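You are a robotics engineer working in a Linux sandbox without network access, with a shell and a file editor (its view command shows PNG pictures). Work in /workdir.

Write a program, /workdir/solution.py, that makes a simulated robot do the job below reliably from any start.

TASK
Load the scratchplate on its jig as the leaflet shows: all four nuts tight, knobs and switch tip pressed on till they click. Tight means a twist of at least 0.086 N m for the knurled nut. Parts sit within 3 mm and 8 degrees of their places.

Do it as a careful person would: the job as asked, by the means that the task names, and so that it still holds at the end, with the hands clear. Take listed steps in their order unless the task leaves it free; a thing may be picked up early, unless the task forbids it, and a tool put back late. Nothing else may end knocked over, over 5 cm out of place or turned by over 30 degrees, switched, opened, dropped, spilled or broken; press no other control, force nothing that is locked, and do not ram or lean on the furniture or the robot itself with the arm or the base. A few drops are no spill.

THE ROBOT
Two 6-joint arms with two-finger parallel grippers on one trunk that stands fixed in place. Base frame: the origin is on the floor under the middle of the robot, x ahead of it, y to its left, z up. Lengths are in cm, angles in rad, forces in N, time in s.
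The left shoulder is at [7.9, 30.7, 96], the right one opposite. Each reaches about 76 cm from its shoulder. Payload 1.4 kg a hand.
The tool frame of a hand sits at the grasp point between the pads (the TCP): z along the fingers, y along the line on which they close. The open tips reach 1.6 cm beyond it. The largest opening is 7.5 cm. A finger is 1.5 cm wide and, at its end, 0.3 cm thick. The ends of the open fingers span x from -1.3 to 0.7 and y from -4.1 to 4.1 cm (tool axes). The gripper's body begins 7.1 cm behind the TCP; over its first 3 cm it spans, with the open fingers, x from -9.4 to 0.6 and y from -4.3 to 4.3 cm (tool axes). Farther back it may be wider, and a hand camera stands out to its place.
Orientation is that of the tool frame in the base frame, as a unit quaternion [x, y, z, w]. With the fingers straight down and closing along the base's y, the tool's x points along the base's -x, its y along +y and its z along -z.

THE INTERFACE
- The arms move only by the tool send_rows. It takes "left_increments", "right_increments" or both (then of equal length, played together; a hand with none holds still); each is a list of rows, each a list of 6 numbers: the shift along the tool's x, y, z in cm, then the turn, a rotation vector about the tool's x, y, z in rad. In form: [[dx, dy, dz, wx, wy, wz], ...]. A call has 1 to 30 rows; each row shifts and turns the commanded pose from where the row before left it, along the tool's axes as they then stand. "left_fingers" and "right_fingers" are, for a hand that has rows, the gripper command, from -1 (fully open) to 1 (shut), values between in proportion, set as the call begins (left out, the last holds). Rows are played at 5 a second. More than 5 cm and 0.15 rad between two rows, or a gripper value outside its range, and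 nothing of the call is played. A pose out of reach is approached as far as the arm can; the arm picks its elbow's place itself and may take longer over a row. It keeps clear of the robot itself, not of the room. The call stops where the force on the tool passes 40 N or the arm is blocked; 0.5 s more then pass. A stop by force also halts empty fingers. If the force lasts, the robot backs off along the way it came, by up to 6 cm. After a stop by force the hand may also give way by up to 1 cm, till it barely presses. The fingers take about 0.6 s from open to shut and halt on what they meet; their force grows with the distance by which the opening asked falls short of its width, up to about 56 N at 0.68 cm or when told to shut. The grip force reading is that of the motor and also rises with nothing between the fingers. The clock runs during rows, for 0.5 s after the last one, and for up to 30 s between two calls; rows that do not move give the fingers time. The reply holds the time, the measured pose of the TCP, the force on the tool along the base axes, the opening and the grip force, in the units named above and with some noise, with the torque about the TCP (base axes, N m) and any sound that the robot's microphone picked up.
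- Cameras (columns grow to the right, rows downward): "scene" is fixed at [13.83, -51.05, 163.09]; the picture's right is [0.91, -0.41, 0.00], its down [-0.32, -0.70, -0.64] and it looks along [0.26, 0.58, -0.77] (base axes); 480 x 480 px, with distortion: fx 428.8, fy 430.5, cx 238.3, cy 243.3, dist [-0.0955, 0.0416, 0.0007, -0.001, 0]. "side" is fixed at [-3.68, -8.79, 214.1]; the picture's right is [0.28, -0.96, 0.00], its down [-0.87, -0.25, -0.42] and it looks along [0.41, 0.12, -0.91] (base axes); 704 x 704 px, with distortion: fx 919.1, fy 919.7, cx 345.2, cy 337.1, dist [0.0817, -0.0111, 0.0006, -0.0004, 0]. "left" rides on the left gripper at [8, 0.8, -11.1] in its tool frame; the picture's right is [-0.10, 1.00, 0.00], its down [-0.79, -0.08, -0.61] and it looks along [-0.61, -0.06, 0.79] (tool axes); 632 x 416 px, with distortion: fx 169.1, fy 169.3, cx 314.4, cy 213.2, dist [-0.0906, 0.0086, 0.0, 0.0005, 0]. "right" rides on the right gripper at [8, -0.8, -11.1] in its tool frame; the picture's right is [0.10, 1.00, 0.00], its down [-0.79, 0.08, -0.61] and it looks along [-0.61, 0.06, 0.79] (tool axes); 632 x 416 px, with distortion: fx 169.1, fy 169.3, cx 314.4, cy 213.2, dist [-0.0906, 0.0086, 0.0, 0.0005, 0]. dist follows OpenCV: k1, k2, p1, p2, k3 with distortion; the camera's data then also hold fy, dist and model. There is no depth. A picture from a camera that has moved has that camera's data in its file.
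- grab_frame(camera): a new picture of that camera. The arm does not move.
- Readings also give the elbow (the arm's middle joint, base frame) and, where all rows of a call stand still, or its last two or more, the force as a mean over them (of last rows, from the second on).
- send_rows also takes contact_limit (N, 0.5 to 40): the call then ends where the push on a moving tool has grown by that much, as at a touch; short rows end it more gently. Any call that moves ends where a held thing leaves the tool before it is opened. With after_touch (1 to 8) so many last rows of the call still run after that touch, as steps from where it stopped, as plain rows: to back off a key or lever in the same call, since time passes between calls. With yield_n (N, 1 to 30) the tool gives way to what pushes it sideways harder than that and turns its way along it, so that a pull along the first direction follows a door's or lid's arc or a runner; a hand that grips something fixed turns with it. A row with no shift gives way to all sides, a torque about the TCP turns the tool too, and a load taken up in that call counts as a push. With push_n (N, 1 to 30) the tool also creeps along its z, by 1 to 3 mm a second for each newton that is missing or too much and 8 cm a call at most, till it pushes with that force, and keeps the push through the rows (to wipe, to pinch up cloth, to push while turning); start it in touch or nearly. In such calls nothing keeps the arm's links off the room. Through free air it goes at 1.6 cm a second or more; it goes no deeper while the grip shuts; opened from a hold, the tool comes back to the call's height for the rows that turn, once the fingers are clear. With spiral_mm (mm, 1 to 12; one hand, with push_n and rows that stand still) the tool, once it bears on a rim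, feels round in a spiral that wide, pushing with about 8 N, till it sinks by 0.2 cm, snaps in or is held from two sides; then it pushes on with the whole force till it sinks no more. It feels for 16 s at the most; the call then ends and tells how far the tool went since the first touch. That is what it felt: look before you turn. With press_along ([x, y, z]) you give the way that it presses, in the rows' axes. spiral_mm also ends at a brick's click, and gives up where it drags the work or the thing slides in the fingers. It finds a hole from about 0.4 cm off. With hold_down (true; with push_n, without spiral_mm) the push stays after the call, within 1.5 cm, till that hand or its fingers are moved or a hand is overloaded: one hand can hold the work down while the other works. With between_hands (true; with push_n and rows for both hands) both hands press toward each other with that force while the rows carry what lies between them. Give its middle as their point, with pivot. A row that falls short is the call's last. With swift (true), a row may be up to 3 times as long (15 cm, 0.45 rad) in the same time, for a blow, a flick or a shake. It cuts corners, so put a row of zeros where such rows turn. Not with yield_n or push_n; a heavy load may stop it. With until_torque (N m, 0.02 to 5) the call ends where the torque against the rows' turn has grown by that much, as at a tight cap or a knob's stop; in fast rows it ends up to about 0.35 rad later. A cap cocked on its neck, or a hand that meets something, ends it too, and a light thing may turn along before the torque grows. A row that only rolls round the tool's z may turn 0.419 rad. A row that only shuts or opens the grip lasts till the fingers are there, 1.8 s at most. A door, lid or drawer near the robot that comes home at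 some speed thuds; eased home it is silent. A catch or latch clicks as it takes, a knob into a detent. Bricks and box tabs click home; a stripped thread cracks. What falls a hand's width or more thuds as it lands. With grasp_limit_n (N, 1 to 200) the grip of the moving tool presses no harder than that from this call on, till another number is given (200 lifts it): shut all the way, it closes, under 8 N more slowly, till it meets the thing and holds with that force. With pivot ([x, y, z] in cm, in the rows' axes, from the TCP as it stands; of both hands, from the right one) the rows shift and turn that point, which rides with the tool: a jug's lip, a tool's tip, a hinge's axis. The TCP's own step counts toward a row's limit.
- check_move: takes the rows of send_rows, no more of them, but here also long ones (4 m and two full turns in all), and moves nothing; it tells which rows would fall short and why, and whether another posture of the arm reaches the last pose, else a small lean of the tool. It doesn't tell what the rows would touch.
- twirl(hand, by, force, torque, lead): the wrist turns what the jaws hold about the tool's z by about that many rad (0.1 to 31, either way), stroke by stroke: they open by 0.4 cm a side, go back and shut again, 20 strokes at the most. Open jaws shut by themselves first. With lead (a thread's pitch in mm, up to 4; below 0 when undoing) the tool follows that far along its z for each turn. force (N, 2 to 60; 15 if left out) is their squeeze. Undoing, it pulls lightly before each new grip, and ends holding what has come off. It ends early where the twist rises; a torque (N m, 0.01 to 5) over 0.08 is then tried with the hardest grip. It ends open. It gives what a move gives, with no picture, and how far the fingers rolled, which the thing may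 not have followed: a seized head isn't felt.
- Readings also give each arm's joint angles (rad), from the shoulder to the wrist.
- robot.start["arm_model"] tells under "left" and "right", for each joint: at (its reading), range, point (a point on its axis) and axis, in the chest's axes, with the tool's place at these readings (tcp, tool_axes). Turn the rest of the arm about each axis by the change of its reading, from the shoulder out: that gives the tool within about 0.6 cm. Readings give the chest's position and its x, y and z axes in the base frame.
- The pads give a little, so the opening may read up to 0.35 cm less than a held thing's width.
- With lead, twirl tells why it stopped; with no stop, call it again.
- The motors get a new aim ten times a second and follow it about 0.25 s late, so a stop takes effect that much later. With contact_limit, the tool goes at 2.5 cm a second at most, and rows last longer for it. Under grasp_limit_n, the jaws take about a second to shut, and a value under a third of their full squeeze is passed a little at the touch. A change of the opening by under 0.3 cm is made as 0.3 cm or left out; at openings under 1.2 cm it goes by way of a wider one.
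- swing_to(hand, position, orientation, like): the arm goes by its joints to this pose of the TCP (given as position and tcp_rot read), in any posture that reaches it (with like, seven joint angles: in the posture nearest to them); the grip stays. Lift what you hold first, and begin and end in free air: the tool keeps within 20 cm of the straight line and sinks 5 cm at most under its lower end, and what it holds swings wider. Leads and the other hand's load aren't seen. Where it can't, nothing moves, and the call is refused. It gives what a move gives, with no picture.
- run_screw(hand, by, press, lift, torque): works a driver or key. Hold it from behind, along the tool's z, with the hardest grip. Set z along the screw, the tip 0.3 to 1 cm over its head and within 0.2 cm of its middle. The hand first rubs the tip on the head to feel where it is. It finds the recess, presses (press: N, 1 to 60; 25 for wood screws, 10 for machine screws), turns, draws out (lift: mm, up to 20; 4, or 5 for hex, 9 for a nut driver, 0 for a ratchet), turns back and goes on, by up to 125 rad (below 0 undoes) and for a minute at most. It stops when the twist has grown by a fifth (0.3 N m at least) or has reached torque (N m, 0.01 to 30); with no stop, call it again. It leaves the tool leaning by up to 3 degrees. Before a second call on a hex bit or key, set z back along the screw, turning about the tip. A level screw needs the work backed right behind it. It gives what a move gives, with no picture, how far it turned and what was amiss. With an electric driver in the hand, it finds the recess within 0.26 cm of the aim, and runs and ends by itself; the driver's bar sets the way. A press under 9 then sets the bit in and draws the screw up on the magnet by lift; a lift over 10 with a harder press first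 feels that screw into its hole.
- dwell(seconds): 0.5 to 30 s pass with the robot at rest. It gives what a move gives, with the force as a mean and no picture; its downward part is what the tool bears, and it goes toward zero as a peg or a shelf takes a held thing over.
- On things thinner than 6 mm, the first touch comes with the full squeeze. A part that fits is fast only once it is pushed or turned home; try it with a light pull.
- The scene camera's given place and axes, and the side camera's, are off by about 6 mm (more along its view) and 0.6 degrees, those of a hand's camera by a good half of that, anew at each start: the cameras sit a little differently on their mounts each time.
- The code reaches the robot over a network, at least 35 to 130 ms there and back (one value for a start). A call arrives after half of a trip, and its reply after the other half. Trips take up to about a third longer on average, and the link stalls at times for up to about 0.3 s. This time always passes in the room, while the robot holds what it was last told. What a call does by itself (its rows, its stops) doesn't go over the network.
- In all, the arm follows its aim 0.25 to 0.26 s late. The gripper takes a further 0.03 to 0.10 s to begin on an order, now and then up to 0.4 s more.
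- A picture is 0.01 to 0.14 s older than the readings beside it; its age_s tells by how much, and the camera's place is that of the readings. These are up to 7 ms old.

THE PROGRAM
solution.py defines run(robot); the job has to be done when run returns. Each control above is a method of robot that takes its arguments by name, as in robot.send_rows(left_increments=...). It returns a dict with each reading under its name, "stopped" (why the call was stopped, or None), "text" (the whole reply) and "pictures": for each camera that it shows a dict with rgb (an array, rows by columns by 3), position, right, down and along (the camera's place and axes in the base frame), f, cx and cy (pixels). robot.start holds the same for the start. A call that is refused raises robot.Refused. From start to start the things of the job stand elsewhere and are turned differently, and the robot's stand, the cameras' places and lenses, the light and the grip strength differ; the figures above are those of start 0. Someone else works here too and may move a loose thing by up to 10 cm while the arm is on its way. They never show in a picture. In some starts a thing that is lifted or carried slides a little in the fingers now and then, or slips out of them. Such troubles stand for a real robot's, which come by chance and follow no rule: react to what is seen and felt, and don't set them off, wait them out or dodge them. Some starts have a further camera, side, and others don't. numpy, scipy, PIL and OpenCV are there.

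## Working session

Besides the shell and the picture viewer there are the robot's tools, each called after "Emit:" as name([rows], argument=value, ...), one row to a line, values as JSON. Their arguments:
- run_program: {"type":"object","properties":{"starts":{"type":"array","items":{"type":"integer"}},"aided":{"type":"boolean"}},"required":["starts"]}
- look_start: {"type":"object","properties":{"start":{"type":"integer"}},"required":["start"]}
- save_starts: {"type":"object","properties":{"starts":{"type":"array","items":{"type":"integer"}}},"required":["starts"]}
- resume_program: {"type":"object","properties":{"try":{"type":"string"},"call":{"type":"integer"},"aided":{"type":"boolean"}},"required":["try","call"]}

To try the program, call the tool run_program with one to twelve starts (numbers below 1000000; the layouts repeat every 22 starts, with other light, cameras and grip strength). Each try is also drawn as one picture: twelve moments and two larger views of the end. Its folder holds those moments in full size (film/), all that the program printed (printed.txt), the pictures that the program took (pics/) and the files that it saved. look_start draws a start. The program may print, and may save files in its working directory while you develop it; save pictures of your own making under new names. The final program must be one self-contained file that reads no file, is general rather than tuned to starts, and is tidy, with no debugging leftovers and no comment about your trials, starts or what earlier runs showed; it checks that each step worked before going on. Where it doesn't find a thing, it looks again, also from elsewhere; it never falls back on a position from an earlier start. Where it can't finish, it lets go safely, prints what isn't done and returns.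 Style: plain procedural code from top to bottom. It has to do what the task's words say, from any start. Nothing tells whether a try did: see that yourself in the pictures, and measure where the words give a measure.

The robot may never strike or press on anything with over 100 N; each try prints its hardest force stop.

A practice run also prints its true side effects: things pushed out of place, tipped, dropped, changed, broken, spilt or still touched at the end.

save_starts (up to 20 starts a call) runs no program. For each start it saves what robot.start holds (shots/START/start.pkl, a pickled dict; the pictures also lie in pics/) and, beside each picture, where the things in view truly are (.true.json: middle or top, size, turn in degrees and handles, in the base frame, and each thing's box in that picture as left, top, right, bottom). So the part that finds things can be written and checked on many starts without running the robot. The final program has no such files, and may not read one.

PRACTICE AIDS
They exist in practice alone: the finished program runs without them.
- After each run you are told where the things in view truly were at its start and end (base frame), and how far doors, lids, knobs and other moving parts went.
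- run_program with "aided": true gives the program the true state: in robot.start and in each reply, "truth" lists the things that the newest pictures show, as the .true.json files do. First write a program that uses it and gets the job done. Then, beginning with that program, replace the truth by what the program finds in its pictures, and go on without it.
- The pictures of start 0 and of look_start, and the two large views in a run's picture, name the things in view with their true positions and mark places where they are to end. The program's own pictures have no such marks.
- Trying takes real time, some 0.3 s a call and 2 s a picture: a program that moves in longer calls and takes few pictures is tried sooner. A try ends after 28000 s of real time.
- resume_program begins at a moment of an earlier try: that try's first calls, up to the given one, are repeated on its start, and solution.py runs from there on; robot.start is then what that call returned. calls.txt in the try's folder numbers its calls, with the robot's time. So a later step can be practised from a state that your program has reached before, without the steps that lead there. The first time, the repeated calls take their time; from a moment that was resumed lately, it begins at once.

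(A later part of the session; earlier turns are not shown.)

```bash
cd /workdir && cat src/d_plan.py
```

```text
# ---------------------------------------------------------------- the room

POSTS = [(6.8, 10.4), (7.0, -5.6), (-6.2, 10.4)]
POST_TOP = 3.6
MAP_CELL = 0.1
MAP_X, MAP_Y = np.arange(-45, 30, MAP_CELL), np.arange(-70, 40, MAP_CELL)
MARGINS = (0.1, 0.25, 0.5)

# The robot's own beam and its left pedestal as boxes. Balls round the wrist and round the hand: their middles, and
# the radii that they need toward the robot and toward the wall.
ROBOT_BOXES = np.array([[(-6, -42.6, 78.7), (15.1, 42.6, 85)], [(-6, 24.4, 80), (9.6, 35.6, 98.5)]])
WRIST_BALLS = [((0, 0, 0), 4.3, 3.3), ((4.5, 0, 0), 4.3, 3.5), ((0, 0, 7.4), 4.3, 4.0)]
HAND_BALLS = [((8.5, 0, -11.5), 3.3, 2.1)] + [((x, side * y, z), *radii) for side in (1, -1) for x, y, z, *radii in (
    (0, 4, -8.5, 3.7, 1.5), (-8.5, 4, -8.5, 3.7, 1.5), (0, 3.5, 0.5, 2.7, -np.inf), (-3, 4.5, -4, 2.85, -np.inf))]


def cells(points):
    return (np.clip((points[..., 0] - MAP_X[0]) / MAP_CELL + 0.5, 0, len(MAP_X) - 1).astype(int),
            np.clip((points[..., 1] - MAP_Y[0]) / MAP_CELL + 0.5, 0, len(MAP_Y) - 1).astype(int))


def round_kernel(radius):
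    return cv2.getStructuringElement(cv2.MORPH_ELLIPSE, (2 * int(round(radius / MAP_CELL)) + 1,) * 2)


def paint(parts):
    """A map of the heights of the jig and of some parts."""
    blocks = [(JIG_TOP, JIG_OUTLINE)] + [(POST_TOP, disc(1.2, post)) for post in POSTS]
    for part in parts:
        for solid in bodies(part["kind"]):
            points = apply(part["pose"], corners(solid))
            blocks.append((points[:, 2].max(), points[:, :2]))
    heights = np.zeros((len(MAP_X), len(MAP_Y)), np.float32)
    for height, outline in sorted(blocks, key=lambda block: block[0]):
        spots = np.round((outline - [MAP_X[0], MAP_Y[0]])[:, ::-1] / MAP_CELL * 16).astype(np.int32)
        cv2.fillConvexPoly(heights, cv2.convexHull(spots), float(height), shift=4)
    return heights


def level_tops():
    """A map of the heights of what a part can lie on."""
    return paint([part for part in state["parts"] if part["kind"] in ("plate", "strip")])


def support(point):
    return float(level_tops()[cells(np.asarray(point))])


def map_room(views):
    """Find the bare bench top, the wall at its side, and what else stands on it."""
    layers = [colour_layer([view], "green", 0.0, MAP_X[::4], MAP_Y[::4]) for view in views]
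    green = cv2.resize(np.sort(layers, 0)[-2], (len(MAP_Y), len(MAP_X))) > 0.45
    near = (MAP_X > -22) & (MAP_X < 5)
    state["wall"] = MAP_Y[green[near].mean(0) > 0.4].max(initial=14.0) + 0.3
    front = MAP_X[green[:, (MAP_Y > -40) & (MAP_Y < 14)].mean(1) > 0.5].min(initial=-10.0)
    known = cv2.dilate(paint(state["parts"]), round_kernel(1.5)) + cv2.dilate(paint([]), round_kernel(4.0)) > 0
    other = (~green & ~known & (MAP_X > front + 1.5)[:, None] & (MAP_Y < state["wall"] - 1.5)).astype(np.uint8)
    thin, bulky = (cv2.morphologyEx(other, cv2.MORPH_OPEN, round_kernel(radius)) for radius in (0.4, 1.5))
    state["stand"] = paint([part for part in state["parts"] if part["kind"] == "plate"]) > paint([])
    state["ground"] = np.minimum(2.5 * MAP_CELL * cv2.distanceTransform(bulky, cv2.DIST_L2, 3)
                                 + np.float32(0.7) * thin, 14)
    state["ground"][:, MAP_Y > state["wall"]] = 99
    loose = [part for part in state["parts"] if part["kind"] not in ("plate", "strip")]
    state["bare"] = green | (cv2.dilate(paint(loose) - paint([]), round_kernel(1.0)) > 0) & (state["ground"] == 0)


def height_maps(but=None):
    """Heights of everything but one part, widened by each of the margins."""
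    heights = np.maximum(state["ground"], paint([part for part in state["parts"] if part is not but]))
    return [cv2.dilate(heights, round_kernel(margin)) for margin in MARGINS]


def finger_probes(levels, spacing):
    rows = []
    for z in levels:
        back, thick = (np.interp(-z, (-1.6, 1.16, 4.84, 7), values)
                       for values in ((-0.5, -2.9, -6.3, -7.5), (0.28, 0.76, 2.3, 2.6)))
        rows += [(0.63, 0, z), (0.63, thick / 2, z), (back, 0, z)]
        rows += [(0.63 + share * (back - 0.63), thick + share * (0.28 - thick), z)
                 for share in np.linspace(0, 1, int((0.63 - back) / spacing) + 2)]
    return np.array(rows)


TIP_PROBES = finger_probes((1.6, 1.3, 1.0, 0.6, 0.2, -0.3, -0.8, -1.4), 0.3)
ROOT_PROBES = finger_probes(np.arange(-2.0, -7.0, -0.8), 0.9)
BODY_PROBES = np.array([(x, y, z) for x in np.linspace(0.7, -9.4, 7) for y in np.linspace(-4.6, 4.6, 7) for z in (-7, -10.2)]
                       + [(x, y, z) for x, z in ((3, -10.5), (5, -10.8), (7, -11.2), (9.0, -10.3), (10.5, -12.2)) for y in (-2.1, 0, 2.1)])


def clearance(poses, opening, maps, extra=np.zeros((0, 3))):
    """How many of the margins the hand, and extra points in its frame, keep at each pose."""
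    def clear(points, layers, gap):
        spots = np.einsum("kij,nj->kni", poses[:, :3, :3], points) + poses[:, None, :3, 3]
        index = cells(spots)
        return sum((spots[..., 2] > layer[index] + gap).all(1).astype(int) for layer in layers)

    tips, roots = (np.vstack([on_finger(probes, side, opening) for side in (1, -1)]) for probes in (TIP_PROBES, ROOT_PROBES))
    return (clear(np.vstack([tips, extra]), maps, 0.02) * clear(roots, maps[2:], 0.2)
            * clear(BODY_PROBES, maps[2:], 0.4))


def arm_room(hand, poses):
    """The arm's slack at bench poses; negative also where it would meet the wall or the robot, or was blocked lately."""
    reads = read_pose(hand, poses)
    joints = inverse(hand, reads)[0]
    link = shift(apply(reads, WRIST)) @ turn(2, joints[:, 0]) @ turn(1, joints[:, 1:4].sum(1) - np.pi)
    room, bench = slack(hand, reads), inv(state["bench"] @ to_pose(state[hand]["errors"][:6]))
    for frames, balls in ((link, WRIST_BALLS), (reads, HAND_BALLS)):
        for point, to_robot, to_wall in balls:
            middle = apply(frames, point)
            mirrored = middle * [1, SIDE[hand], 1]
            gaps = [np.linalg.norm(mirrored - np.clip(mirrored, *block), axis=1) - to_robot for block in ROBOT_BOXES]
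            room = np.minimum(room, 0.15 * np.min(gaps + [state["wall"] - apply(bench, middle)[:, 1] - to_wall], 0))
    for posture in state[hand]["barred"]:
        room = np.minimum(room, np.linalg.norm(joints - posture, axis=1) - 0.08)
    return room


def raised(pose, by):
    return shift(0, 0, by) @ pose


def merit(hand, poses, opening, maps):
    """How good tool poses are to come down to; minus infinity where they are not possible."""
    scores = np.full(len(poses), -np.inf)
    room = arm_room(hand, poses)
    good = np.flatnonzero(room > 0.08)
    if len(good):
        room = np.minimum(room[good], arm_room(hand, raised(poses[good], 6)) + 0.05)
        margins = clearance(poses[good], opening, maps) * (room > 0.08)
        scores[good] = np.array([-np.inf, -2.0, -0.7, 0.0])[margins] + 5 * (np.minimum(room, 0.4) - 0.4)
    return scores


# ------------------------------------------------------------------ travel

PARKING = {"left": (28, 30, 95), "right": (28, -38, 95)}


def outward(hand, point):
    """The heading from an arm's shoulder to a bench point."""
    way = np.asarray(point)[:2] - apply(inv(state["bench"]), [6, 30 * SIDE[hand], 96])[:2]
    return np.arctan2(way[1], way[0])


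def easiest(hand, corner, heading=None):
    """The pose at a place that the arm takes most easily."""
    leans = np.arange(-0.5, 0.9, 0.1)
    poses = hand_pose(corner, outward(hand, corner) if heading is None else heading, leans)
    return poses[np.argmax(np.minimum(arm_room(hand, poses), 0.45) - 0.1 * abs(leans - 0.15))]


def held_probes(hand):
    part = state[hand]["held"]
    if part is None:
        return np.zeros((0, 3))
    return apply(part["grip"], np.vstack([edge_points(solid["outline"], height, 0.5)[:, 0] for solid in bodies(part["kind"])
                                          for height in (solid["bottom"], solid["top"])]))


def by_joints(hand, start, end):
    """Bench poses between two, with all joints turning evenly."""
    first, last = inverse(hand, read_pose(hand, np.array([start, end])))[0]
    count = int(max(norm(corner_of(end) - corner_of(start)) / 2.6, norm(last - first) / 0.12)) + 2
    return list(true_pose(hand, forward(hand, np.linspace(first, last, count + 1)[1:-1])))


def crossings(hand, up, over):
    """Ways from one pose to another, as lists of poses between them, the plainest first."""
    yield []
    yield by_joints(hand, up, over)
    middle = (corner_of(up) + corner_of(over)) / 2
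    for nearer, higher in ((0, 0), (0, 4), (8, 4), (16, 8)):
        via = easiest(hand, middle + apply(turn(2, outward(hand, middle)), (-nearer, 0, higher)))
        yield by_joints(hand, up, via) + [via] + by_joints(hand, via, over)


def travel(hand, goal, opening=None, settled=True):
    """Go straight up, across at a safe height and straight down to a pose."""
    arm = state[hand]
    start, maps, extra = arm["aim"], height_maps(arm["held"]), held_probes(hand)
    a, b = corner_of(start), corner_of(goal)
    width = max(reading(hand, "gripper_width"), opening or 0)
    floor = min(0.03, arm_room(hand, np.array([start, goal])).min() - 0.03)
    for below, margins in ((0.7, 3), (0.3, 1)):
        for height in (0, 4, 5.5, 7, 8.5, 10, 12, 15, 19):
            up, over = raised(start, max(0, height - a[2])), raised(goal, max(0, height - b[2]))
            ends = np.array([up, over])
            if arm_room(hand, ends).min() < floor or clearance(raised(ends, -below), width, maps, extra).min() < margins:
                continue
            for via in crossings(hand, up, over):
                corners_on_way = [up] + via + [over]
                path = np.array(sum((between(p, q, 0.7) for p, q in zip(corners_on_way, corners_on_way[1:])), []))
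                if arm_room(hand, path).min() > floor and clearance(raised(path, -below), width, maps, extra).min() >= margins:
                    poses = [up, up] * int(height > a[2]) + via + [over] + [over, goal] * int(height > b[2])
                    arm["parked"] = False
                    if settle(hand, *poses, within=0.15, opening=opening) if settled else move(hand, *poses, opening=opening):
                        return
                    raise barring(hand, goal, "the arm was stopped on its way")
    raise barring(hand, goal, "there is no free way")


def barring(hand, goal, why):
    """Keep the planning away from a pose that the arm did not get to; returns the exception that says so."""
    state[hand]["barred"].append(inverse(hand, read_pose(hand, goal))[0])
    return Blocked(why)


def back_off():
    """After an arm was blocked, move it a little: up if it is low, else to where it has most room."""
    for hand in SIDE:
        if not state[hand]["parked"]:
            here = where(hand)
            ways = np.array([(0, 0, 3)] if corner_of(here)[2] < 7 else
                            [(x, y, z) for x in (-2, 0, 2) for y in (-2, 0, 2) for z in (0, 2)])
            way = state["bench"][:3, :3] @ ways[np.argmax(arm_room(hand, shift(ways) @ here))]
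            play(hand, [shift(way * share) @ state[hand]["command"] for share in (0.3, 0.7, 1, 1)])
            state[hand]["aim"] = where(hand)


def park(hand):
    """Put an arm up and out of the other one's way."""
    if not state[hand]["parked"]:
        goal = true_pose(hand, hand_pose(PARKING[hand], 0, 0))
        halfway = (corner_of(state[hand]["aim"]) + corner_of(goal)) / 2
        if corner_of(state[hand]["aim"])[2] < 14:
            travel(hand, easiest(hand, [*halfway[:2], 15.0]), settled=False)
        move(hand, goal, step=4)
        state[hand]["parked"] = True


# ------------------------------------------------------------------- grips

PAD = np.array([(0.62, 0, 1.6), (-0.49, 0, 1.57), (-1.3, 0, 0.64), (-1.3, 0, -1.16), (0.64, 0, -1.16)])
ALONG, ACROSS, ANY_WAY = (0, np.pi), (-np.pi / 2, np.pi / 2), np.arange(24) * np.pi / 12

LEANS = (*np.arange(-0.6, 0.65, 0.1), *np.arange(0.7, 1.01, 0.05))
HANDY = (-18, -5)
OFF_MIDDLE = (0, -1.2, 1.2, -2.0, 2.0, -2.6, 2.6)

# Where each kind may be held: the place (x, y), the lowest point of the fingers, the height of the contact,
# the width, the headings, and how much worse it is than the best grip.
GRIPS = {
    "pickup": [(x, 0, 0.65, 1.55, 1.39, ALONG, 0.5 * abs(x)) for x in OFF_MIDDLE] + [(0, 0, 0.65, 1.55, 6.6, ACROSS, 1.5)],
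    "cap": [(x, 0, 0.6, 1.3, 1.84, ALONG, 0.5 * abs(x)) for x in OFF_MIDDLE] + [(0, 0, 0.6, 1.3, 6.98, ACROSS, 2.0)],
    "switch": [(0, 0, 1.75, 2.25, 1.76, ALONG, 0), (0, 0, 1.75, 2.25, 1.53, ACROSS, 0), (0, 0, 2.62, 3.0, 0.87, ANY_WAY, 1.2)],
    "jack": [(0, 0, 1.4, 1.9, 1.85, ALONG, 0), (0, 0, 1.4, 1.9, 2.35, ACROSS, 0), (0, 0, 2.28, 2.7, 0.91, ANY_WAY, 1.2)],
    "pot": [(0, 0, 0.55, 1.0, 2.38, np.add.outer(ALONG, (-0.2, 0, 0.2)).ravel(), 0),
            (0, 0, 1.42, 1.9, 0.86, ANY_WAY, 0.5)],
    "plate": [(0.4, 4.8, -0.3, 0.1, 3.68, (0,), 0.3), (0.4, -0.8, -0.3, 0.1, 3.68, (0,), 0)],
    "nut": [(0, 0, -0.2, 0.2, 1.52, ANY_WAY, 0), (0, 0, 0.04, 0.25, 1.52, ANY_WAY, 0.6)],
    "knob": [(0, 0, 0.35, 0.8, 1.9, ANY_WAY, 0)],
    "tip": [(0, 0, 0.5, 0.9, 0.84, ANY_WAY, 0)],
}


def pad_pose(lean, floor, contact):
    """Tool pose, heading along x, whose pads end at a floor and have their middle on the z axis at the contact."""
    pose = hand_pose((0, 0, 0), 0, lean)
    outline = apply(pose, PAD)
    pose, outline = raised(pose, floor - outline[:, 2].min()), outline + [0, 0, floor - outline[:, 2].min()]
    crossings = [p[0] + (q[0] - p[0]) * (contact - p[2]) / (q[2] - p[2])
                 for p, q in zip(outline, np.roll(outline, -1, 0)) if (p[2] - contact) * (q[2] - contact) < 0]
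    lowest = outline[outline[:, 2] < floor + (contact - floor) / 3, 0].mean()
    return shift(-(0.7 * np.mean(crossings) + 0.3 * lowest), 0, 0) @ pose


def grips(kind, tight):
    """Ways to hold a kind: tool poses in its frame, widths and merits. tight adds poorer ones for narrow places."""
    offsets = [(0, 0)] + [(-0.33, 0), (0.3, 0), (0, 0.35), (-0.33, 0.35)] * tight
    rows = [(flat(x, y, heading) @ shift(forth, 0, up) @ pad_pose(lean, floor, contact), width,
             -worse - 0.8 * abs(lean - 0.15) - 2 * (abs(forth) + up))
            for x, y, floor, contact, width, headings, worse in GRIPS[kind] for forth, up in offsets if up < contact - floor
            for lean in LEANS for heading in headings]
    return [np.array(column) for column in zip(*rows)]


def merits(hand, poses, openings, maps):
    scores = np.zeros(len(poses))
    for opening in np.unique(openings):
        scores[openings == opening] = merit(hand, poses[openings == opening], min(opening, FULL_OPENING), maps)
    return scores


def approaches(hand, pose, ways, maps, slants=()):
    """For each way to hold a part at a pose: the merit, the tool's pose and its opening when it comes down.

    The hand may also come at one of some slants, rolled and turned; the part then rights itself between the pads."""
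    tools, widths = pose @ ways[0], ways[1]
    options = [(0.0, tools, widths + 1.1), (-0.8, tools, widths + 0.6)]
    options += [(np.where(widths < 3, -2.0, -np.inf), tools @ shift(0, aside, 0), widths + 1.2) for aside in (-0.48, 0.48)]
    pads = shift(apply(tools, (0, 0, 1.3))) @ turn(2, np.arctan2(tools[:, 1, 1], tools[:, 0, 1]) - np.pi / 2)
    may_sink = np.clip(corner_of(tools)[:, 2] - pose[2, 3] - 0.05, 0, 0.4)
    for bank, skew in slants:
        for gap, worse in ((1.2, 0.8), (0.8, 2.0)):
            openings = widths + gap + 2 * abs(skew)
            lifts = shift(0, 0, np.maximum(openings / 2 * np.sin(abs(bank)) - may_sink, 0))
            options.append((np.where(widths < 3, -worse - 18 * bank ** 2 - 4 * abs(skew), -np.inf),
                            lifts @ pads @ turn(2, skew) @ turn(0, bank) @ inv(pads) @ tools, openings))
    scores = np.array([bonus + merits(hand, poses, openings, maps) for bonus, poses, openings in options])
    best = np.argmax(scores, 0), np.arange(len(tools))
    poses, openings = (np.array([option[k] for option in options])[best] for k in (1, 2))
    return scores[best], inv(pose) @ poses, openings


def slants_for(kind, tight):
    """The rolls and turns of the hand that a kind puts up with."""
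    long = kind in ("pickup", "cap")
    banks = (-0.4, -0.22, 0, 0.22, 0.4) * long or (-0.52, -0.38, -0.22, 0.22, 0.38, 0.52) * (tight and kind not in ("plate", "nut"))
    return [(bank, skew) for bank in banks for skew in ((-0.4, -0.2, 0, 0.2, 0.4) if long and tight else (0,)) if bank or skew]


def twins(kind, pose):
    """The poses in which a kind looks the same."""
    return pose @ turn(2, np.arange(0, 2 * np.pi - 0.01, np.pi / 12 if kind in ROUND else PERIODS.get(kind, np.pi)))


def best_move(hand, start, targets, ways, maps):
    """The best way from some approaches to one of some targets; its merit is minus infinity if there is none."""
    scores, tools, openings = start
    usable = np.flatnonzero(np.isfinite(scores))
    best = dict(merit=-np.inf)
    for target in targets if len(usable) else ():
        total = (scores + ways[2])[usable] + merits(hand, target @ ways[0][usable], ways[1][usable] + 0.6, maps)
        if total.max() > best["merit"]:
            k = usable[np.argmax(total)]
            best = dict(merit=total.max(), hand=hand, approach=tools[k], opening=min(openings[k], FULL_OPENING),
                        grip=ways[0][k], width=ways[1][k], target=target)
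    return best


def free_places(kind, stance, maps, count=10):
    """Poses in which a kind, standing as it does about the origin, fits on the bare bench: a group for each handy spot."""
    room = cv2.distanceTransform((state["bare"] & (maps[0] == 0)).astype(np.uint8), cv2.DIST_L2, 3) * MAP_CELL
    points = points_of(kind, stance)[:, :2]
    outline = edge_points(points[ConvexHull(points).vertices], 0, 0.6)[:, 0]
    spots = np.stack(np.meshgrid(np.arange(-27, 6.0), np.arange(-46, 18.0), indexing="ij"), -1).reshape(-1, 2)
    spots, yaws = spots[room[cells(spots)] > 0.8], np.arange(12) * np.pi / 6
    gaps = np.array([room[cells(spots[:, None] + apply(turn(2, yaw), outline)[:, :2])].min(1) for yaw in yaws]).T
    costs = np.linalg.norm(spots - HANDY, axis=1) - 5 * np.minimum(gaps, 2.0).mean(1)
    chosen = []
    for k in np.argsort(costs):
        if len(chosen) < count and gaps[k].max() > 0.5 and all(norm(spots[k] - spots[other]) > 5.5 for other in chosen):
            chosen.append(k)
    return [flat(*spots[k], yaws[gaps[k] > 0.5]) @ stance for k in chosen]


def stops(part, maps):
    """Groups of poses in which a part can be set down on its way, the likeliest group first."""
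    kind = part["kind"]
    if kind == "plate":
        x, y = part["pose"][:2, 3]
        ways = [(dx, dy) for dx in np.arange(0, -10, -1.0) for dy in (0, 1, 2)]
        return [[resting(kind, x + dx, y + dy, yaw) for yaw in (0, -0.15, -0.3)]
                for dx, dy in sorted(ways, key=lambda way: way[0] ** 2 + 5 * way[1] ** 2)]
    period = 0.1 if kind in ROUND else PERIODS.get(kind, np.pi)
    return [group[(yaw_of(group) + 0.01) % (2 * np.pi) < period] for group in free_places(kind, np.eye(4), maps)]


def plan_drag(part, targets, ways, maps):
    """The best way to drag a flat-topped part with the fingertips to where it is easier to take."""
    pose, base, top = part["pose"], bodies(part["kind"])[0], bodies(part["kind"])[-1]
    free = (maps[0] == 0).astype(np.uint8)
    room = (cv2.distanceTransform(free, cv2.DIST_L2, 3) - cv2.distanceTransform(1 - free, cv2.DIST_L2, 3)) * MAP_CELL
    outline = apply(pose, base["rim"][:, 0])
    spots = apply(pose, (top["rim"][:, 0] - 0.3 * top["rim"][:, 2])[::2] + [0, 0, top["top"]])
    index, heading, lean = (grid.ravel() for grid in np.meshgrid(
        np.arange(len(spots)), np.arange(-1.2, 1.21, 0.2), np.arange(0.1, 0.95, 0.1)))
    tools = {hand: hand_pose(spots[index], outward(hand, pose[:3, 3]) + heading, lean) for hand in SIDE}
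    starts = {hand: merit(hand, tools[hand], 0.0, maps) - lean - (hand == "right") for hand in SIDE}
    best = dict(merit=-np.inf)
    for length in (3, 5.5, 8):
        for angle in np.pi + np.arange(-7, 9) * np.pi / 8:
            way = np.array([np.cos(angle), np.sin(angle), 0])
            gaps = room[cells(outline + np.linspace(0, length, 12)[:, None, None] * way)].min(1)
            if gaps.min() < min(gaps[0], 0.5) - 0.1 or not state["bare"][cells(pose[:3, 3] + length * way)]:
                continue
            ahead = apply(inv(pose), spots + 1.3 * way)
            steady = (ahead @ base["planes"][:-2, :3].T + base["planes"][:-2, 3]).max(1) < 0
            for hand in SIDE:
                scores = np.where(steady[index], starts[hand], -np.inf)
                likely = np.argsort(-scores)[:150]
                scores = np.min([scores[likely]] + [merit(hand, shift(share * length * way) @ tools[hand][likely], 0.0, maps)
                                                    for share in (0.33, 0.67, 1)], 0) - 1.5 - 0.1 * length
                if scores.max() > best["merit"]:
                    start = approaches("left", shift(length * way) @ pose, ways, maps)
                    onward = max(best_move("left", start, targets, ways, maps)["merit"], (start[0] + ways[2]).max() - 2, -7)
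                    if 0.5 * scores.max() + onward > best["merit"]:
                        best = dict(merit=0.5 * scores.max() + onward, hand=hand, drag=length * way, final=False,
                                    approach=inv(pose) @ tools[hand][likely[np.argmax(scores)]])
    return best


def plan_move(part, target, tight=False):
    """The next move that brings a part to a target: straight there, or to a place where it can be taken anew."""
    kind, maps = part["kind"], height_maps(part)
    ways, targets = grips(kind, tight), twins(kind, target)
    starts = {hand: approaches(hand, part["pose"], ways, maps, slants_for(kind, tight)) for hand in SIDE}
    plan = dict(best_move("left", starts["left"], targets, ways, maps), final=True)
    for group in stops(part, maps) if plan["merit"] < -2.5 else ():
        for stop in group:
            firsts = [best_move(hand, starts[hand], twins(kind, stop), ways, maps) for hand in SIDE]
            first = max(firsts, key=lambda option: option["merit"] - 0.3 * (option.get("hand") == "right"))
            if first["merit"] - 1.0 > plan["merit"]:
                onward = max(best_move("left", approaches("left", stop, ways, maps), targets, ways, maps)["merit"], -9)
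                total = min(first["merit"], onward) + 0.3 * max(first["merit"], onward) - 1.0
                if total > plan["merit"]:
                    plan = dict(first, merit=total, final=False, onward=onward)
        if plan.get("onward", -9) > -1.6 and plan["merit"] > -8.0:
            break
    if plan["merit"] < -3.2 and not tight and kind in ("pickup", "cap", "knob") and part.get("drags", 0) < 3:
        plan = max(plan, plan_drag(part, targets, ways, maps), key=lambda option: option["merit"])
    if plan["merit"] < -5 and not tight:
        plan = max(plan, plan_move(part, target, True), key=lambda option: option["merit"])
    if not np.isfinite(plan["merit"]) and not tight:
        raise Trouble("no way was found to take the " + kind)
    return plan


def plan_righting(part):
    """The next move for a fallen part: nearly a quarter turn toward upright, or to a place where there is room for that."""
    kind, pose, maps = part["kind"], part["pose"], height_maps(part)
    body = corners(max(bodies(kind), key=lambda solid: ConvexHull(corners(solid)).volume))
    middle, top = apply(pose, body.mean(0)), pose[:3, 2] if pose[2, 2] > -0.8 else pose[:3, 1]
    lying = grounded(kind, turn(2, -np.arctan2(top[1], top[0])) @ shift(-middle) @ pose)
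    standing = grounded(kind, turn(1, -1.3) @ lying, 0.05)
    contact, (length, width, _) = apply(lying, body.mean(0))[2], np.ptp(apply(lying, body), axis=0)
    rows = [(inv(lying) @ flat(x, 0, heading) @ pad_pose(lean, max(0.06, contact - 0.55), contact), size,
             -2 * x - 0.5 * abs(lean - 0.15) - 4 * max(0, -0.45 - lean) - (headings is ACROSS))
            for headings, size, places in ((ALONG, width, (0, 0.2, 0.4)), (ACROSS, length, (0,))) if size < 7
            for x in places for heading in headings for lean in np.arange(-0.65, 0.9, 0.05)]
    ways = [np.array(column) for column in zip(*rows)]
    turning = [ways[0], ways[1], np.where(ways[1] == width, ways[2], -np.inf)]

    def best(starts, targets, ways):
        return max((best_move(hand, starts[hand], targets, ways, maps) for hand in SIDE),
                   key=lambda option: option["merit"] - 0.7 * (option.get("hand") == "right"))

    groups, rising = free_places(kind, lying, maps, 6), inv(lying) @ standing
    starts = {hand: approaches(hand, pose, ways, maps) for hand in SIDE}
    plan = best(starts, [stop @ rising for group in groups for stop in group], turning)
    starts = {hand: approaches(hand, pose, ways, maps, [(0, -0.3), (0, 0.3)]) for hand in SIDE}
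    for group in groups:
        for stop in group if plan["merit"] < -3.5 else ():
            first = best(starts, [stop], ways)
            if first["merit"] - 1.5 > plan["merit"]:
                onward = best({hand: approaches(hand, stop, ways, maps) for hand in SIDE}, group @ rising, turning)
                if min(first["merit"], onward["merit"]) - 1.5 > plan["merit"]:
                    plan = dict(first, merit=min(first["merit"], onward["merit"]) - 1.5)
    if not np.isfinite(plan["merit"]):
        raise Trouble("no way was found to stand the %s up" % kind)
    return dict(plan, final=False)
```

```bash
cd /workdir && cat src/e_hands.py
```

```text
# ------------------------------------------------------------------ survey

LOOKOUTS = {"left": [(-8, 6), (-19, 9), (-19, -6), (-19, -22), (-19, -38), (-6, -32), (-4, -14)],
            "right": [(-14, -20), (-6, -22), (-6, -38), (-20, -40), (-20, -26)]}


def lookout(hand, spot, height=13.0):
    """A pose within reach that has the hand's camera as nearly as may be over a spot."""
    heading = outward(hand, spot)
    back, lean = (grid.ravel() for grid in np.meshgrid(np.arange(0, 40, 2.0), (-0.3, -0.15, 0, 0.15, 0.3), indexing="ij"))
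    poses = hand_pose((0, 0, height), heading, lean)
    way = np.array(spot) - np.outer(back, [np.cos(heading), np.sin(heading)]) - apply(poses, (8, 0, -11))[:, :2]
    poses = shift(*way.T) @ poses
    return poses[np.argmax(arm_room(hand, poses) > 0.1)]


def vantage(hand, point, bearing):
    """A free pose from which the hand's camera sees a point closely and slantwise from a bearing, or None."""
    heading, lean, slant, distance = (grid.ravel() for grid in np.meshgrid(
        np.arange(24) * np.pi / 12, np.arange(-0.3, 1.0, 0.15), (0.6, 0.75, 0.9), (13.0, 15.0, 17.0, 20.0, 23.0), indexing="ij"))
    way = np.stack([np.cos(bearing) * np.cos(slant), np.sin(bearing) * np.cos(slant), np.sin(slant)], -1)
    cameras = hand_pose((0, 0, 0), heading, lean) @ state[hand]["mount"]
    cameras[:, :3, 3] = point + way * distance[:, None]
    poses, (right, down, along) = cameras @ inv(state[hand]["mount"]), apply(inv(cameras), point).T
    framed = (abs(right) < 1.45 * along) & (down > -0.95 * along) & (down < 0.25 * abs(right) - 0.12 * along)
    maps = height_maps()
    scores = merit(hand, raised(poses, -0.7), FULL_OPENING, maps) - 0.25 * distance - 2 * slant
    scores[~framed | (clearance(raised(poses, -0.8), FULL_OPENING, maps) < 3)] = -np.inf
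    return poses[np.argmax(scores)] if np.isfinite(scores.max()) else None


def take_turn(hand):
    """Get the other arm out of the way. The right one is calibrated when it is first needed."""
    park("right" if hand == "left" else "left")
    if hand == "right" and not state[hand]["practised"]:
        state[hand]["practised"] = True
        look_round(hand, LOOKOUTS[hand][:2])
        practise(hand)


def view_from(hand, pose, opening=FULL_OPENING):
    """A list with the view from a pose; it is empty if the arm does not get there."""
    try:
        travel(hand, pose, opening, settled=False)
    except Blocked:
        back_off()
        return []
    return [look(hand)]


def look_round(hand, spots, height=13.0):
    """Views from over some spots."""
    take_turn(hand)
    return [view for spot in spots for view in view_from(hand, lookout(hand, spot, height))]


def practise(hand):
    """Views of the jig in varied postures, which teach the arm its errors."""
    views = []
    for corner, heading, opening in (((-2, -4, 8), -0.5, 5.0), ((2, 4, 8), 0.4, 3.5), ((-12, -8, 9), 0.7, 7.5),
                                     ((-14, 2, 9), -0.9, 6.0), ((-16, -14, 9), 1.3, 7.5)):
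        pose = easiest(hand, corner, heading)
        if arm_room(hand, pose[None])[0] > 0.1:
            views += view_from(hand, pose, opening)
    return views


def of_kind(kind, placed=None):
    return [part for part in state["parts"] if part["kind"] == kind and placed in (None, part["placed"])]


def add_missing(views, least, region=BENCH_REGION):
    """Add the parts that the views show and that are not known yet; True if none is missing then."""
    for kind, count in COUNTS.items():
        missing = count - len(of_kind(kind))
        if missing:
            state["parts"] += [part for score, part in identify(views, kind, state["parts"], region)[:missing] if score > least]
    return all(len(of_kind(kind)) == count for kind, count in COUNTS.items())


def survey():
    """Find the jig, calibrate the left arm on it, and find the parts and the room round them."""
    park("right")
    find_jig()
    look("left")
    views = look_round("left", LOOKOUTS["left"]) + practise("left")
    if not add_missing(views, 1.25):
        views += look_round("left", [(2, 10), (4, -16), (-14, 14)], 10.0) + look_round("right", LOOKOUTS["right"])
        add_missing(views, 0.9)
    map_room(views)


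def views_round(point):
    """Close views of a point from two sides."""
    views = []
    for hand in SIDE:
        for aside in (0.8, -0.8, 0.0, 1.5, -1.5, 2.4, -2.4):
            pose = vantage(hand, point, outward(hand, point) + np.pi + aside) if len(views) < 2 else None
            if pose is not None:
                take_turn(hand)
                views += view_from(hand, pose)
    return views


def make_out(part, views, near, refuted):
    """Find a part in any stance, by some views and by close ones of the likeliest places; False if it is not found."""
    kind, fits = part["kind"], []
    for point in blots(views, kind, near, 5):
        others = surroundings(dict(pose=shift(point)))
        pose, fit = fit_stance(nearest_views(views, shift(point), 3), kind, point, others)
        point = centre_of(kind, pose)
        note("  blot", point, fit, pose[2, 2])
        if fit > 0.5 and not any((planes @ [*point, 1]).max() < 0.05 for planes in others):
            fits.append((fit, pose, point, others))
    for _, pose, point, others in sorted(fits, key=lambda one: -one[0])[:3]:
        if all(norm(point - other) > 1.0 for other in refuted):
            refuted.append(point)
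            part["pose"] = pose
            state["parts"].append(part)
            close = views_round(point)
            state["parts"].pop()
            part["pose"], fit = fit_stance(close + nearest_views(views, pose, 3 - len(close)), kind, point, others)
            note("  close", centre_of(kind, part["pose"]), fit, part["pose"][2, 2], len(close), tr(part))
            if fit > 0.75:
                return True
    return False


def seek(part):
    """Look for a part that is not where it was thought to be: near there first, then all over the bench."""
    state["parts"] = [one for one in state["parts"] if one is not part]
    kind, (x, y), views, refuted = part["kind"], part["pose"][:2, 3], [], []
    for hand, spots, least in (("left", [(max(x - 6, -24), min(y + 3, 9)), (max(x - 8, -24), y - 8)], 1.4), ("left", LOOKOUTS["left"], 1.2),
                               ("right", LOOKOUTS["right"], 1.0)):
        views += look_round(hand, spots)
        found = [one for score, one in identify(views, kind, state["parts"], BENCH_REGION)[:1] if score > least] if (
            kind not in COATS or kind == "nut") else []
        if found or kind in COATS and make_out(part, views, (x, y), refuted):
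            part.update(*found, views=[])
            state["parts"].append(part)
            return
    raise Trouble("the %s was not found" % kind)


def inspect_tip(tip):
    """Find from two sides how the switch tip lies or stands, and which of its ends is the open one."""
    for _ in range(4):
        middle, axis = apply(tip["pose"], (0, 0, 0.78)), tip["pose"][:3, 2]
        along = np.arctan2(axis[1], axis[0]) if abs(axis[2]) < 0.8 else outward("left", middle) + 0.75 * np.pi
        views, ends = [], []
        for hand, quarters in (("left", (0, 2)), ("right", (0, 2)), ("left", (1, 3)), ("right", (1, 3))):
            for quarter in quarters if hand == "left" or not ends or quarters[0] else ():
                pose = vantage(hand, middle, along + quarter * np.pi / 2) if len(views) < 2 else None
                if pose is not None and quarter not in ends:
                    take_turn(hand)
                    views += view_from(hand, pose)
                    ends = (ends + [quarter])[:len(views)]
        tip["pose"], miss = fit_tip(views, tip["pose"]) if len(views) > 1 else (tip["pose"], np.inf)
        axis = tip["pose"][:3, 2]
        rays = [view["pose"][:3, 3] - middle for view in views]
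        end_on = [end_darkness(view, tip["pose"]) for view, ray in zip(views, rays) if abs(ray @ axis) > 0.48 * norm(ray)]
        note("tip", ends, miss, apply(tip["pose"], (0, 0, 0.78)), axis, end_on)
        if miss < 0.3 and end_on:
            if sum(end * (darkness - 0.7 + 0.4 * abs(axis[2])) for darkness, end in end_on) > 0:
                tip["pose"] = tip["pose"] @ shift(0, 0, 1.56) @ turn(0, np.pi)
            tip["views"] = views
            return
        if miss > 0.6:
            seek(tip)
    raise Trouble("the switch tip could not be made out")


# ---------------------------------------------------------- pick and place

SQUEEZE = {"cap": 20, "pickup": 30, "plate": 55, "nut": 30, "switch": 30}


def height_of(part):
    return points_of(part["kind"], part["pose"])[:, 2].max()


def surroundings(part):
    """The solids that may hide a part."""
    near = [one for one in state["parts"] if norm(one["pose"][:2, 3] - part["pose"][:2, 3]) < 16]
    return solids(near, part) + [JIG_BODY["planes"]]


def level_frame(tool, point):
    """Level axes at a point, with y along the line on which the fingers close."""
    return flat(point[0], point[1], np.arctan2(tool[1, 1], tool[0, 1]) - np.pi / 2, point[2])


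def refit_held(hand, view, spread, pose=None):
    """Refine where the held part sits in the hand; returns how well its edges fit."""
    part = state[hand]["held"]
    pose = part["pose"] if pose is None else pose
    frame = level_frame(view["tool"], apply(view["tool"], (0, 0, 1)))
    part["pose"], fit = fit_pose([view], SHAPES[part["kind"]], pose, np.array(spread), surroundings(part), frame)
    part["grip"] = inv(view["tool"]) @ part["pose"]
    return fit


def find_again(part, view):
    """Correct a loose part's pose by a close view; False if the part has to be planned for anew."""
    kind, before = part["kind"], part["pose"]
    if kind == "tip":
        part["pose"], miss = fit_tip(part["views"] + [view] * 3, before)
        note("  tip", miss, to_six(inv(before) @ part["pose"]))
        if miss > 0.35 or part["pose"][:3, 2] @ before[:3, 2] < 0.9:
            part.update(pose=before, views=[])
        return bool(part["views"])
    found, edges, colours = pin_down([view], kind, before, 0.7, surroundings(part))
    note("  fit", edges, colours, to_six(inv(before) @ found), view["agree"])
    part["doubted"] = edges + colours < 0.6 and not part.get("doubted")
    if part["doubted"]:
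        seek(part)
    if edges + colours < 0.6:
        return not part["doubted"]
    part["pose"] = found
    return norm(found[:3, 3] - before[:3, 3]) < 0.5


def pick(part, plan):
    """Take a part as planned. False if it stood elsewhere or was missed; its pose is then found anew."""
    hand, kind = plan["hand"], part["kind"]
    take_turn(hand)
    tool = part["pose"] @ plan["approach"]
    above = height_of(part) + 0.9 - corner_of(tool)[2]
    travel(hand, raised(tool, above), plan["opening"])
    note("pick", kind, hand, hand_angles(tool))
    if not find_again(part, look(hand)):
        return False
    found = part["pose"]
    tool = found @ plan["approach"]
    move(hand, raised(tool, above - 0.3), tool, step=0.7, shake=6)
    blocked = lag(hand)[2] < -0.3
    width = 0.0 if blocked else fingers(hand, 0, SQUEEZE.get(kind, 45))
    note("  lag", lag(hand), "width", width, plan["width"], reading(hand, "finger_force"), tr(part))
    crosswise = kind == "switch" and upright(part) and min(width, plan["width"]) > 1.35 and (width > 1.59) != (plan["width"] > 1.6)
    if crosswise or not -0.45 < width - plan["width"] < 0.2:
        fingers(hand, plan["opening"])
        move(hand, raised(tool, above))
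        part.update(pose=found @ turn(2, crosswise * np.pi / 2), views=[], misses=part.get("misses", 0) + 1)
        if part["misses"] % 2 == 0 and not crosswise:
            seek(part)
        return False
    state[hand]["held"] = part
    if kind == "nut" and 1.0 < found[2, 3] < 2.0:
        state["parts"].append(dict(kind="peg", pose=shift(*found[:2, 3]), placed=True))
    part.update(grip=inv(where(hand)) @ found, planned=inv(plan["grip"]), width=width, placed=False, views=[], home=found)
    view = look(hand, steady=False)
    guess = view["tool"] @ inv(plan["grip"])
    if np.allclose(plan["grip"][:3, :3], plan["approach"][:3, :3]):
        guess = raised(guess, found[2, 3] - guess[2, 3])
        guess[:3, :3] = found[:3, :3]
        along = level_frame(view["tool"], found[:3, 3])[:3, 0]
        guess[:3, 3] += along * ((found[:3, 3] - guess[:3, 3]) @ along)
    part["grip"] = inv(view["tool"]) @ guess
    if kind != "tip":
        fit = refit_held(hand, view, (0.15, 0.04, 0.03, 0.005, 0.01, 0.04 * (kind not in ROUND)), guess)
        note("  held", fit, to_six(part["grip"] @ plan["grip"]), view["agree"])
    carry(hand, view["tool"])
    points = shown_edges(view, SHAPES[kind], part["pose"], surroundings(part))[:, 0]
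    part["looks"] = (points, grain_round(view, part["pose"][None], points)) if len(points) > 10 else None
    return True


def familiarity(view, part, poses):
    """For each of some poses: how much a view shows the held part there as it looked when it was taken."""
    if part["looks"] is None:
        return np.zeros(len(poses))
    points, grain = part["looks"]
    return (grain_round(view, poses, points) * grain).sum((1, 2, 3)) / ((grain ** 2).sum() + 1)


def slid(hand, view):
    """Find the held part's place in the fingers anew; True if it has slid too far to be put in like that."""
    part = state[hand]["held"]
    if reading(hand, "gripper_width") < min(part["width"] - 0.4, 0.3):
        raise Dropped(hand)
    shape, others, frame = SHAPES[part["kind"]], surroundings(part), level_frame(view["tool"], apply(view["tool"], (0, 0, 1)))
    if part["kind"] == "plate":
        before, (part["pose"], fit) = part["pose"], fit_plate([view], part["pose"], frame)
        part["grip"] = inv(view["tool"]) @ part["pose"]
        note("  plate slid?", fit, to_six(inv(before) @ part["pose"]), tr(part))
        return fit < 0.4 or norm(to_six(inv(before) @ part["pose"]) * [1, 1, 1, 5, 5, 5]) > 0.9
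    sinkings = np.arange(0, 0.6, 0.04)
    scores = familiarity(view, part, raised(part["pose"], -sinkings))
    if scores.max() > max(0.6, scores[0] + 0.03):
        part["pose"] = raised(part["pose"], -sinkings[np.argmax(scores)])
        part["grip"] = inv(view["tool"]) @ part["pose"]
    x, z = (grid.ravel() for grid in np.meshgrid(np.linspace(-0.24, 0.24, 5), np.linspace(-0.24, 0.24, 5)))

    def search(forth, up, pitch):
        poses = frame @ shift(forth + x, 0, up + z) @ turn(1, pitch) @ inv(frame) @ part["pose"]
        scores = (familiarity(view, part, poses) + (part["kind"] != "tip") * edge_scores([view], shape, poses, others)
                  - 0.12 * abs(forth + x) - 0.04 * abs(up + z) - 0.2 * abs(pitch))
        return poses[np.argmax(scores)], scores.max()

    before = search(0, 0, 0)[1]
    found, after = max((search(forth, up, pitch) for forth in (-1.2, -0.6, 0, 0.6, 1.2) for up in (-1.2, -0.6, 0, 0.6)
                        for pitch in (-0.45, -0.3, -0.18, -0.09, 0, 0.09, 0.18, 0.3, 0.45)), key=lambda fit: fit[1])
    note("  slid?", scores[0], scores.max(), sinkings[np.argmax(scores)], before, after, to_six(inv(frame) @ found @ inv(part["pose"]) @ frame)[::2], part["pose"][:3, 3], tr(part))
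    if after < before + 0.18:
        return False
    part.update(pose=found, grip=inv(view["tool"]) @ found)
    return True


def misfit(part, target):
    """How far a part is from a target sideways, and how far it is turned."""
    off = to_six(inv(target) @ part["pose"])
    return norm(off[:2]), abs(off[5]) * (part["kind"] not in ROUND)


def align(hand, target, within=0.07):
    """Bring the held part to a pose in free air, by the picture."""
    part = state[hand]["held"]
    for _ in range(3):
        settle(hand, target @ inv(part["grip"]), within=0.06, tries=2)
        view = look(hand)
        note("  align", to_six(inv(target) @ part["pose"]), view["agree"])
        aside, turned = misfit(part, target)
        if aside < within and turned < 0.01:
            break
    return view


def descend(hand, pose, wiggle=0.04):
    """Go slowly down to a pose, circling a little on the way."""
    start = state[hand]["aim"]
    way = to_six(inv(start) @ pose)
    count = 3 + int(6 * norm(way[:3]))
    path = [shift(wiggle * np.cos(k), wiggle * np.sin(k)) @ start @ to_pose(way * k / count) for k in range(1, count)]
    return glide(hand, path + [pose])


def let_go(hand, gap=0.3):
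    """Take the pressure off, open a little and go up clear of the part."""
    part = state[hand]["held"]
    move(hand, where(hand), shake=4)
    fingers(hand, part["width"] + 0.2 + 2 * gap)
    state[hand]["held"] = None
    here = state[hand]["aim"]
    move(hand, raised(here, height_of(part) + 0.9 - corner_of(here)[2]), step=0.8, rest=1)


def set_down(hand, pose):
    """Let the held part down at a pose on the bench."""
    part = state[hand]["held"]
    kind = part["kind"]
    travel(hand, raised(pose, 0.6) @ inv(part["grip"]))
    if slid(hand, look(hand)):
        descend(hand, raised(state[hand]["aim"], points_of(kind, pose)[:, 2].min() - points_of(kind, part["pose"])[:, 2].min() - 0.15))
    else:
        descend(hand, raised(pose, -0.1) @ inv(part["grip"]))
    carry(hand, where(hand))
    let_go(hand)
    middle = points_of(kind, part["pose"]).mean(0)
    if pose[2, 2] > 0.8:
        pose = flat(0, 0, yaw_of(pose), REST_HEIGHTS[kind] if kind == "plate" else support(middle))
    part["pose"] = shift(*(middle - points_of(kind, pose).mean(0))[:2]) @ pose


def put_aside(hand):
    """Put the held part down to take it anew: on a bare place, or else where it was taken from."""
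    part = state[hand]["held"]
    kind, maps, home = part["kind"], height_maps(part), part["home"]
    level = grounded(kind, shift(*-home[:2, 3]) @ home, 0.3 * (kind == "nut"))
    poses = np.vstack([home[None]] + ([] if kind == "plate" else free_places(kind, level, maps)))
    tools = poses @ inv(part["planned"])
    angles = np.array([hand_angles(tool)[0] - outward(hand, tool[:3, 3]) for tool in tools])
    scores = merit(hand, tools, part["width"] + 0.8, maps) - 0.04 * np.linalg.norm(poses[:, :2, 3] - HANDY, axis=1)
    scores[0] = -20
    set_down(hand, poses[np.argmax(scores - 0.3 * abs(wrap(angles)))])


def drag(part, plan):
    """Set the shut fingers on a part's top, drag it over the bench as planned, and look where it has got to."""
    hand, way = plan["hand"], plan["drag"]
    take_turn(hand)
    travel(hand, raised(part["pose"] @ plan["approach"], 1.3), 0.0)
    note("drag", part["kind"], hand, hand_angles(state[hand]["aim"]), way, tr(part))
    if find_again(part, look(hand)):
        tool, part["drags"] = part["pose"] @ plan["approach"], part.get("drags", 0) + 1
        settle(hand, raised(tool, 0.6), within=0.08)
        shares = np.r_[0, 0, 0, np.linspace(0, 1, int(norm(way) / 0.25))]
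        glide(hand, shift(np.outer(shares, way)) @ tool, np.minimum(0.15 * np.arange(len(shares)), 0.2 + 0.2 * part["drags"]), 0.5)
        note("  dragged", lag(hand)[:3])
        move(hand, raised(state[hand]["aim"], 2.0), step=0.6)
        part["pose"] = shift(way) @ part["pose"]
        seek(part)
        note("  now", part["pose"][:3, 3], tr(part))


def bring(part, target, put):
    """Take a part to its place, where put(hand, target) fits it, and cope with what goes wrong on the way."""
    for hand in SIDE:
        state[hand]["barred"] = []
    for _ in range(16):
        try:
            for hand in SIDE:
                if state[hand]["held"]:
                    put_aside(hand)
            if not any(one is part for one in state["parts"]):
                seek(part)
            if part["kind"] == "tip" and not part["views"]:
                inspect_tip(part)
            plan = plan_move(part, target) if upright(part) else plan_righting(part)
            note("plan", part["kind"], plan["hand"], plan["final"], plan["merit"])
            if "drag" in plan:
                drag(part, plan)
            elif not pick(part, plan):
                continue
            elif not plan["final"]:
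                set_down(plan["hand"], plan["target"])
                if part["kind"] in COATS and part["home"][2, 2] < 0.8:
                    seek(part)
            elif put(plan["hand"], plan["target"]):
                part["placed"] = True
                return
        except Dropped as dropped:
            hand = dropped.args[0]
            carry(hand, where(hand))
            note("DROPPED", part["kind"], part["pose"][:3, 3], tr(part))
            state[hand]["held"] = None
            state["parts"] = [one for one in state["parts"] if one is not part]
        except Blocked as blocked:
            note("BLOCKED", blocked)
            back_off()
    raise Trouble("the %s could not be put in its place" % part["kind"])
```

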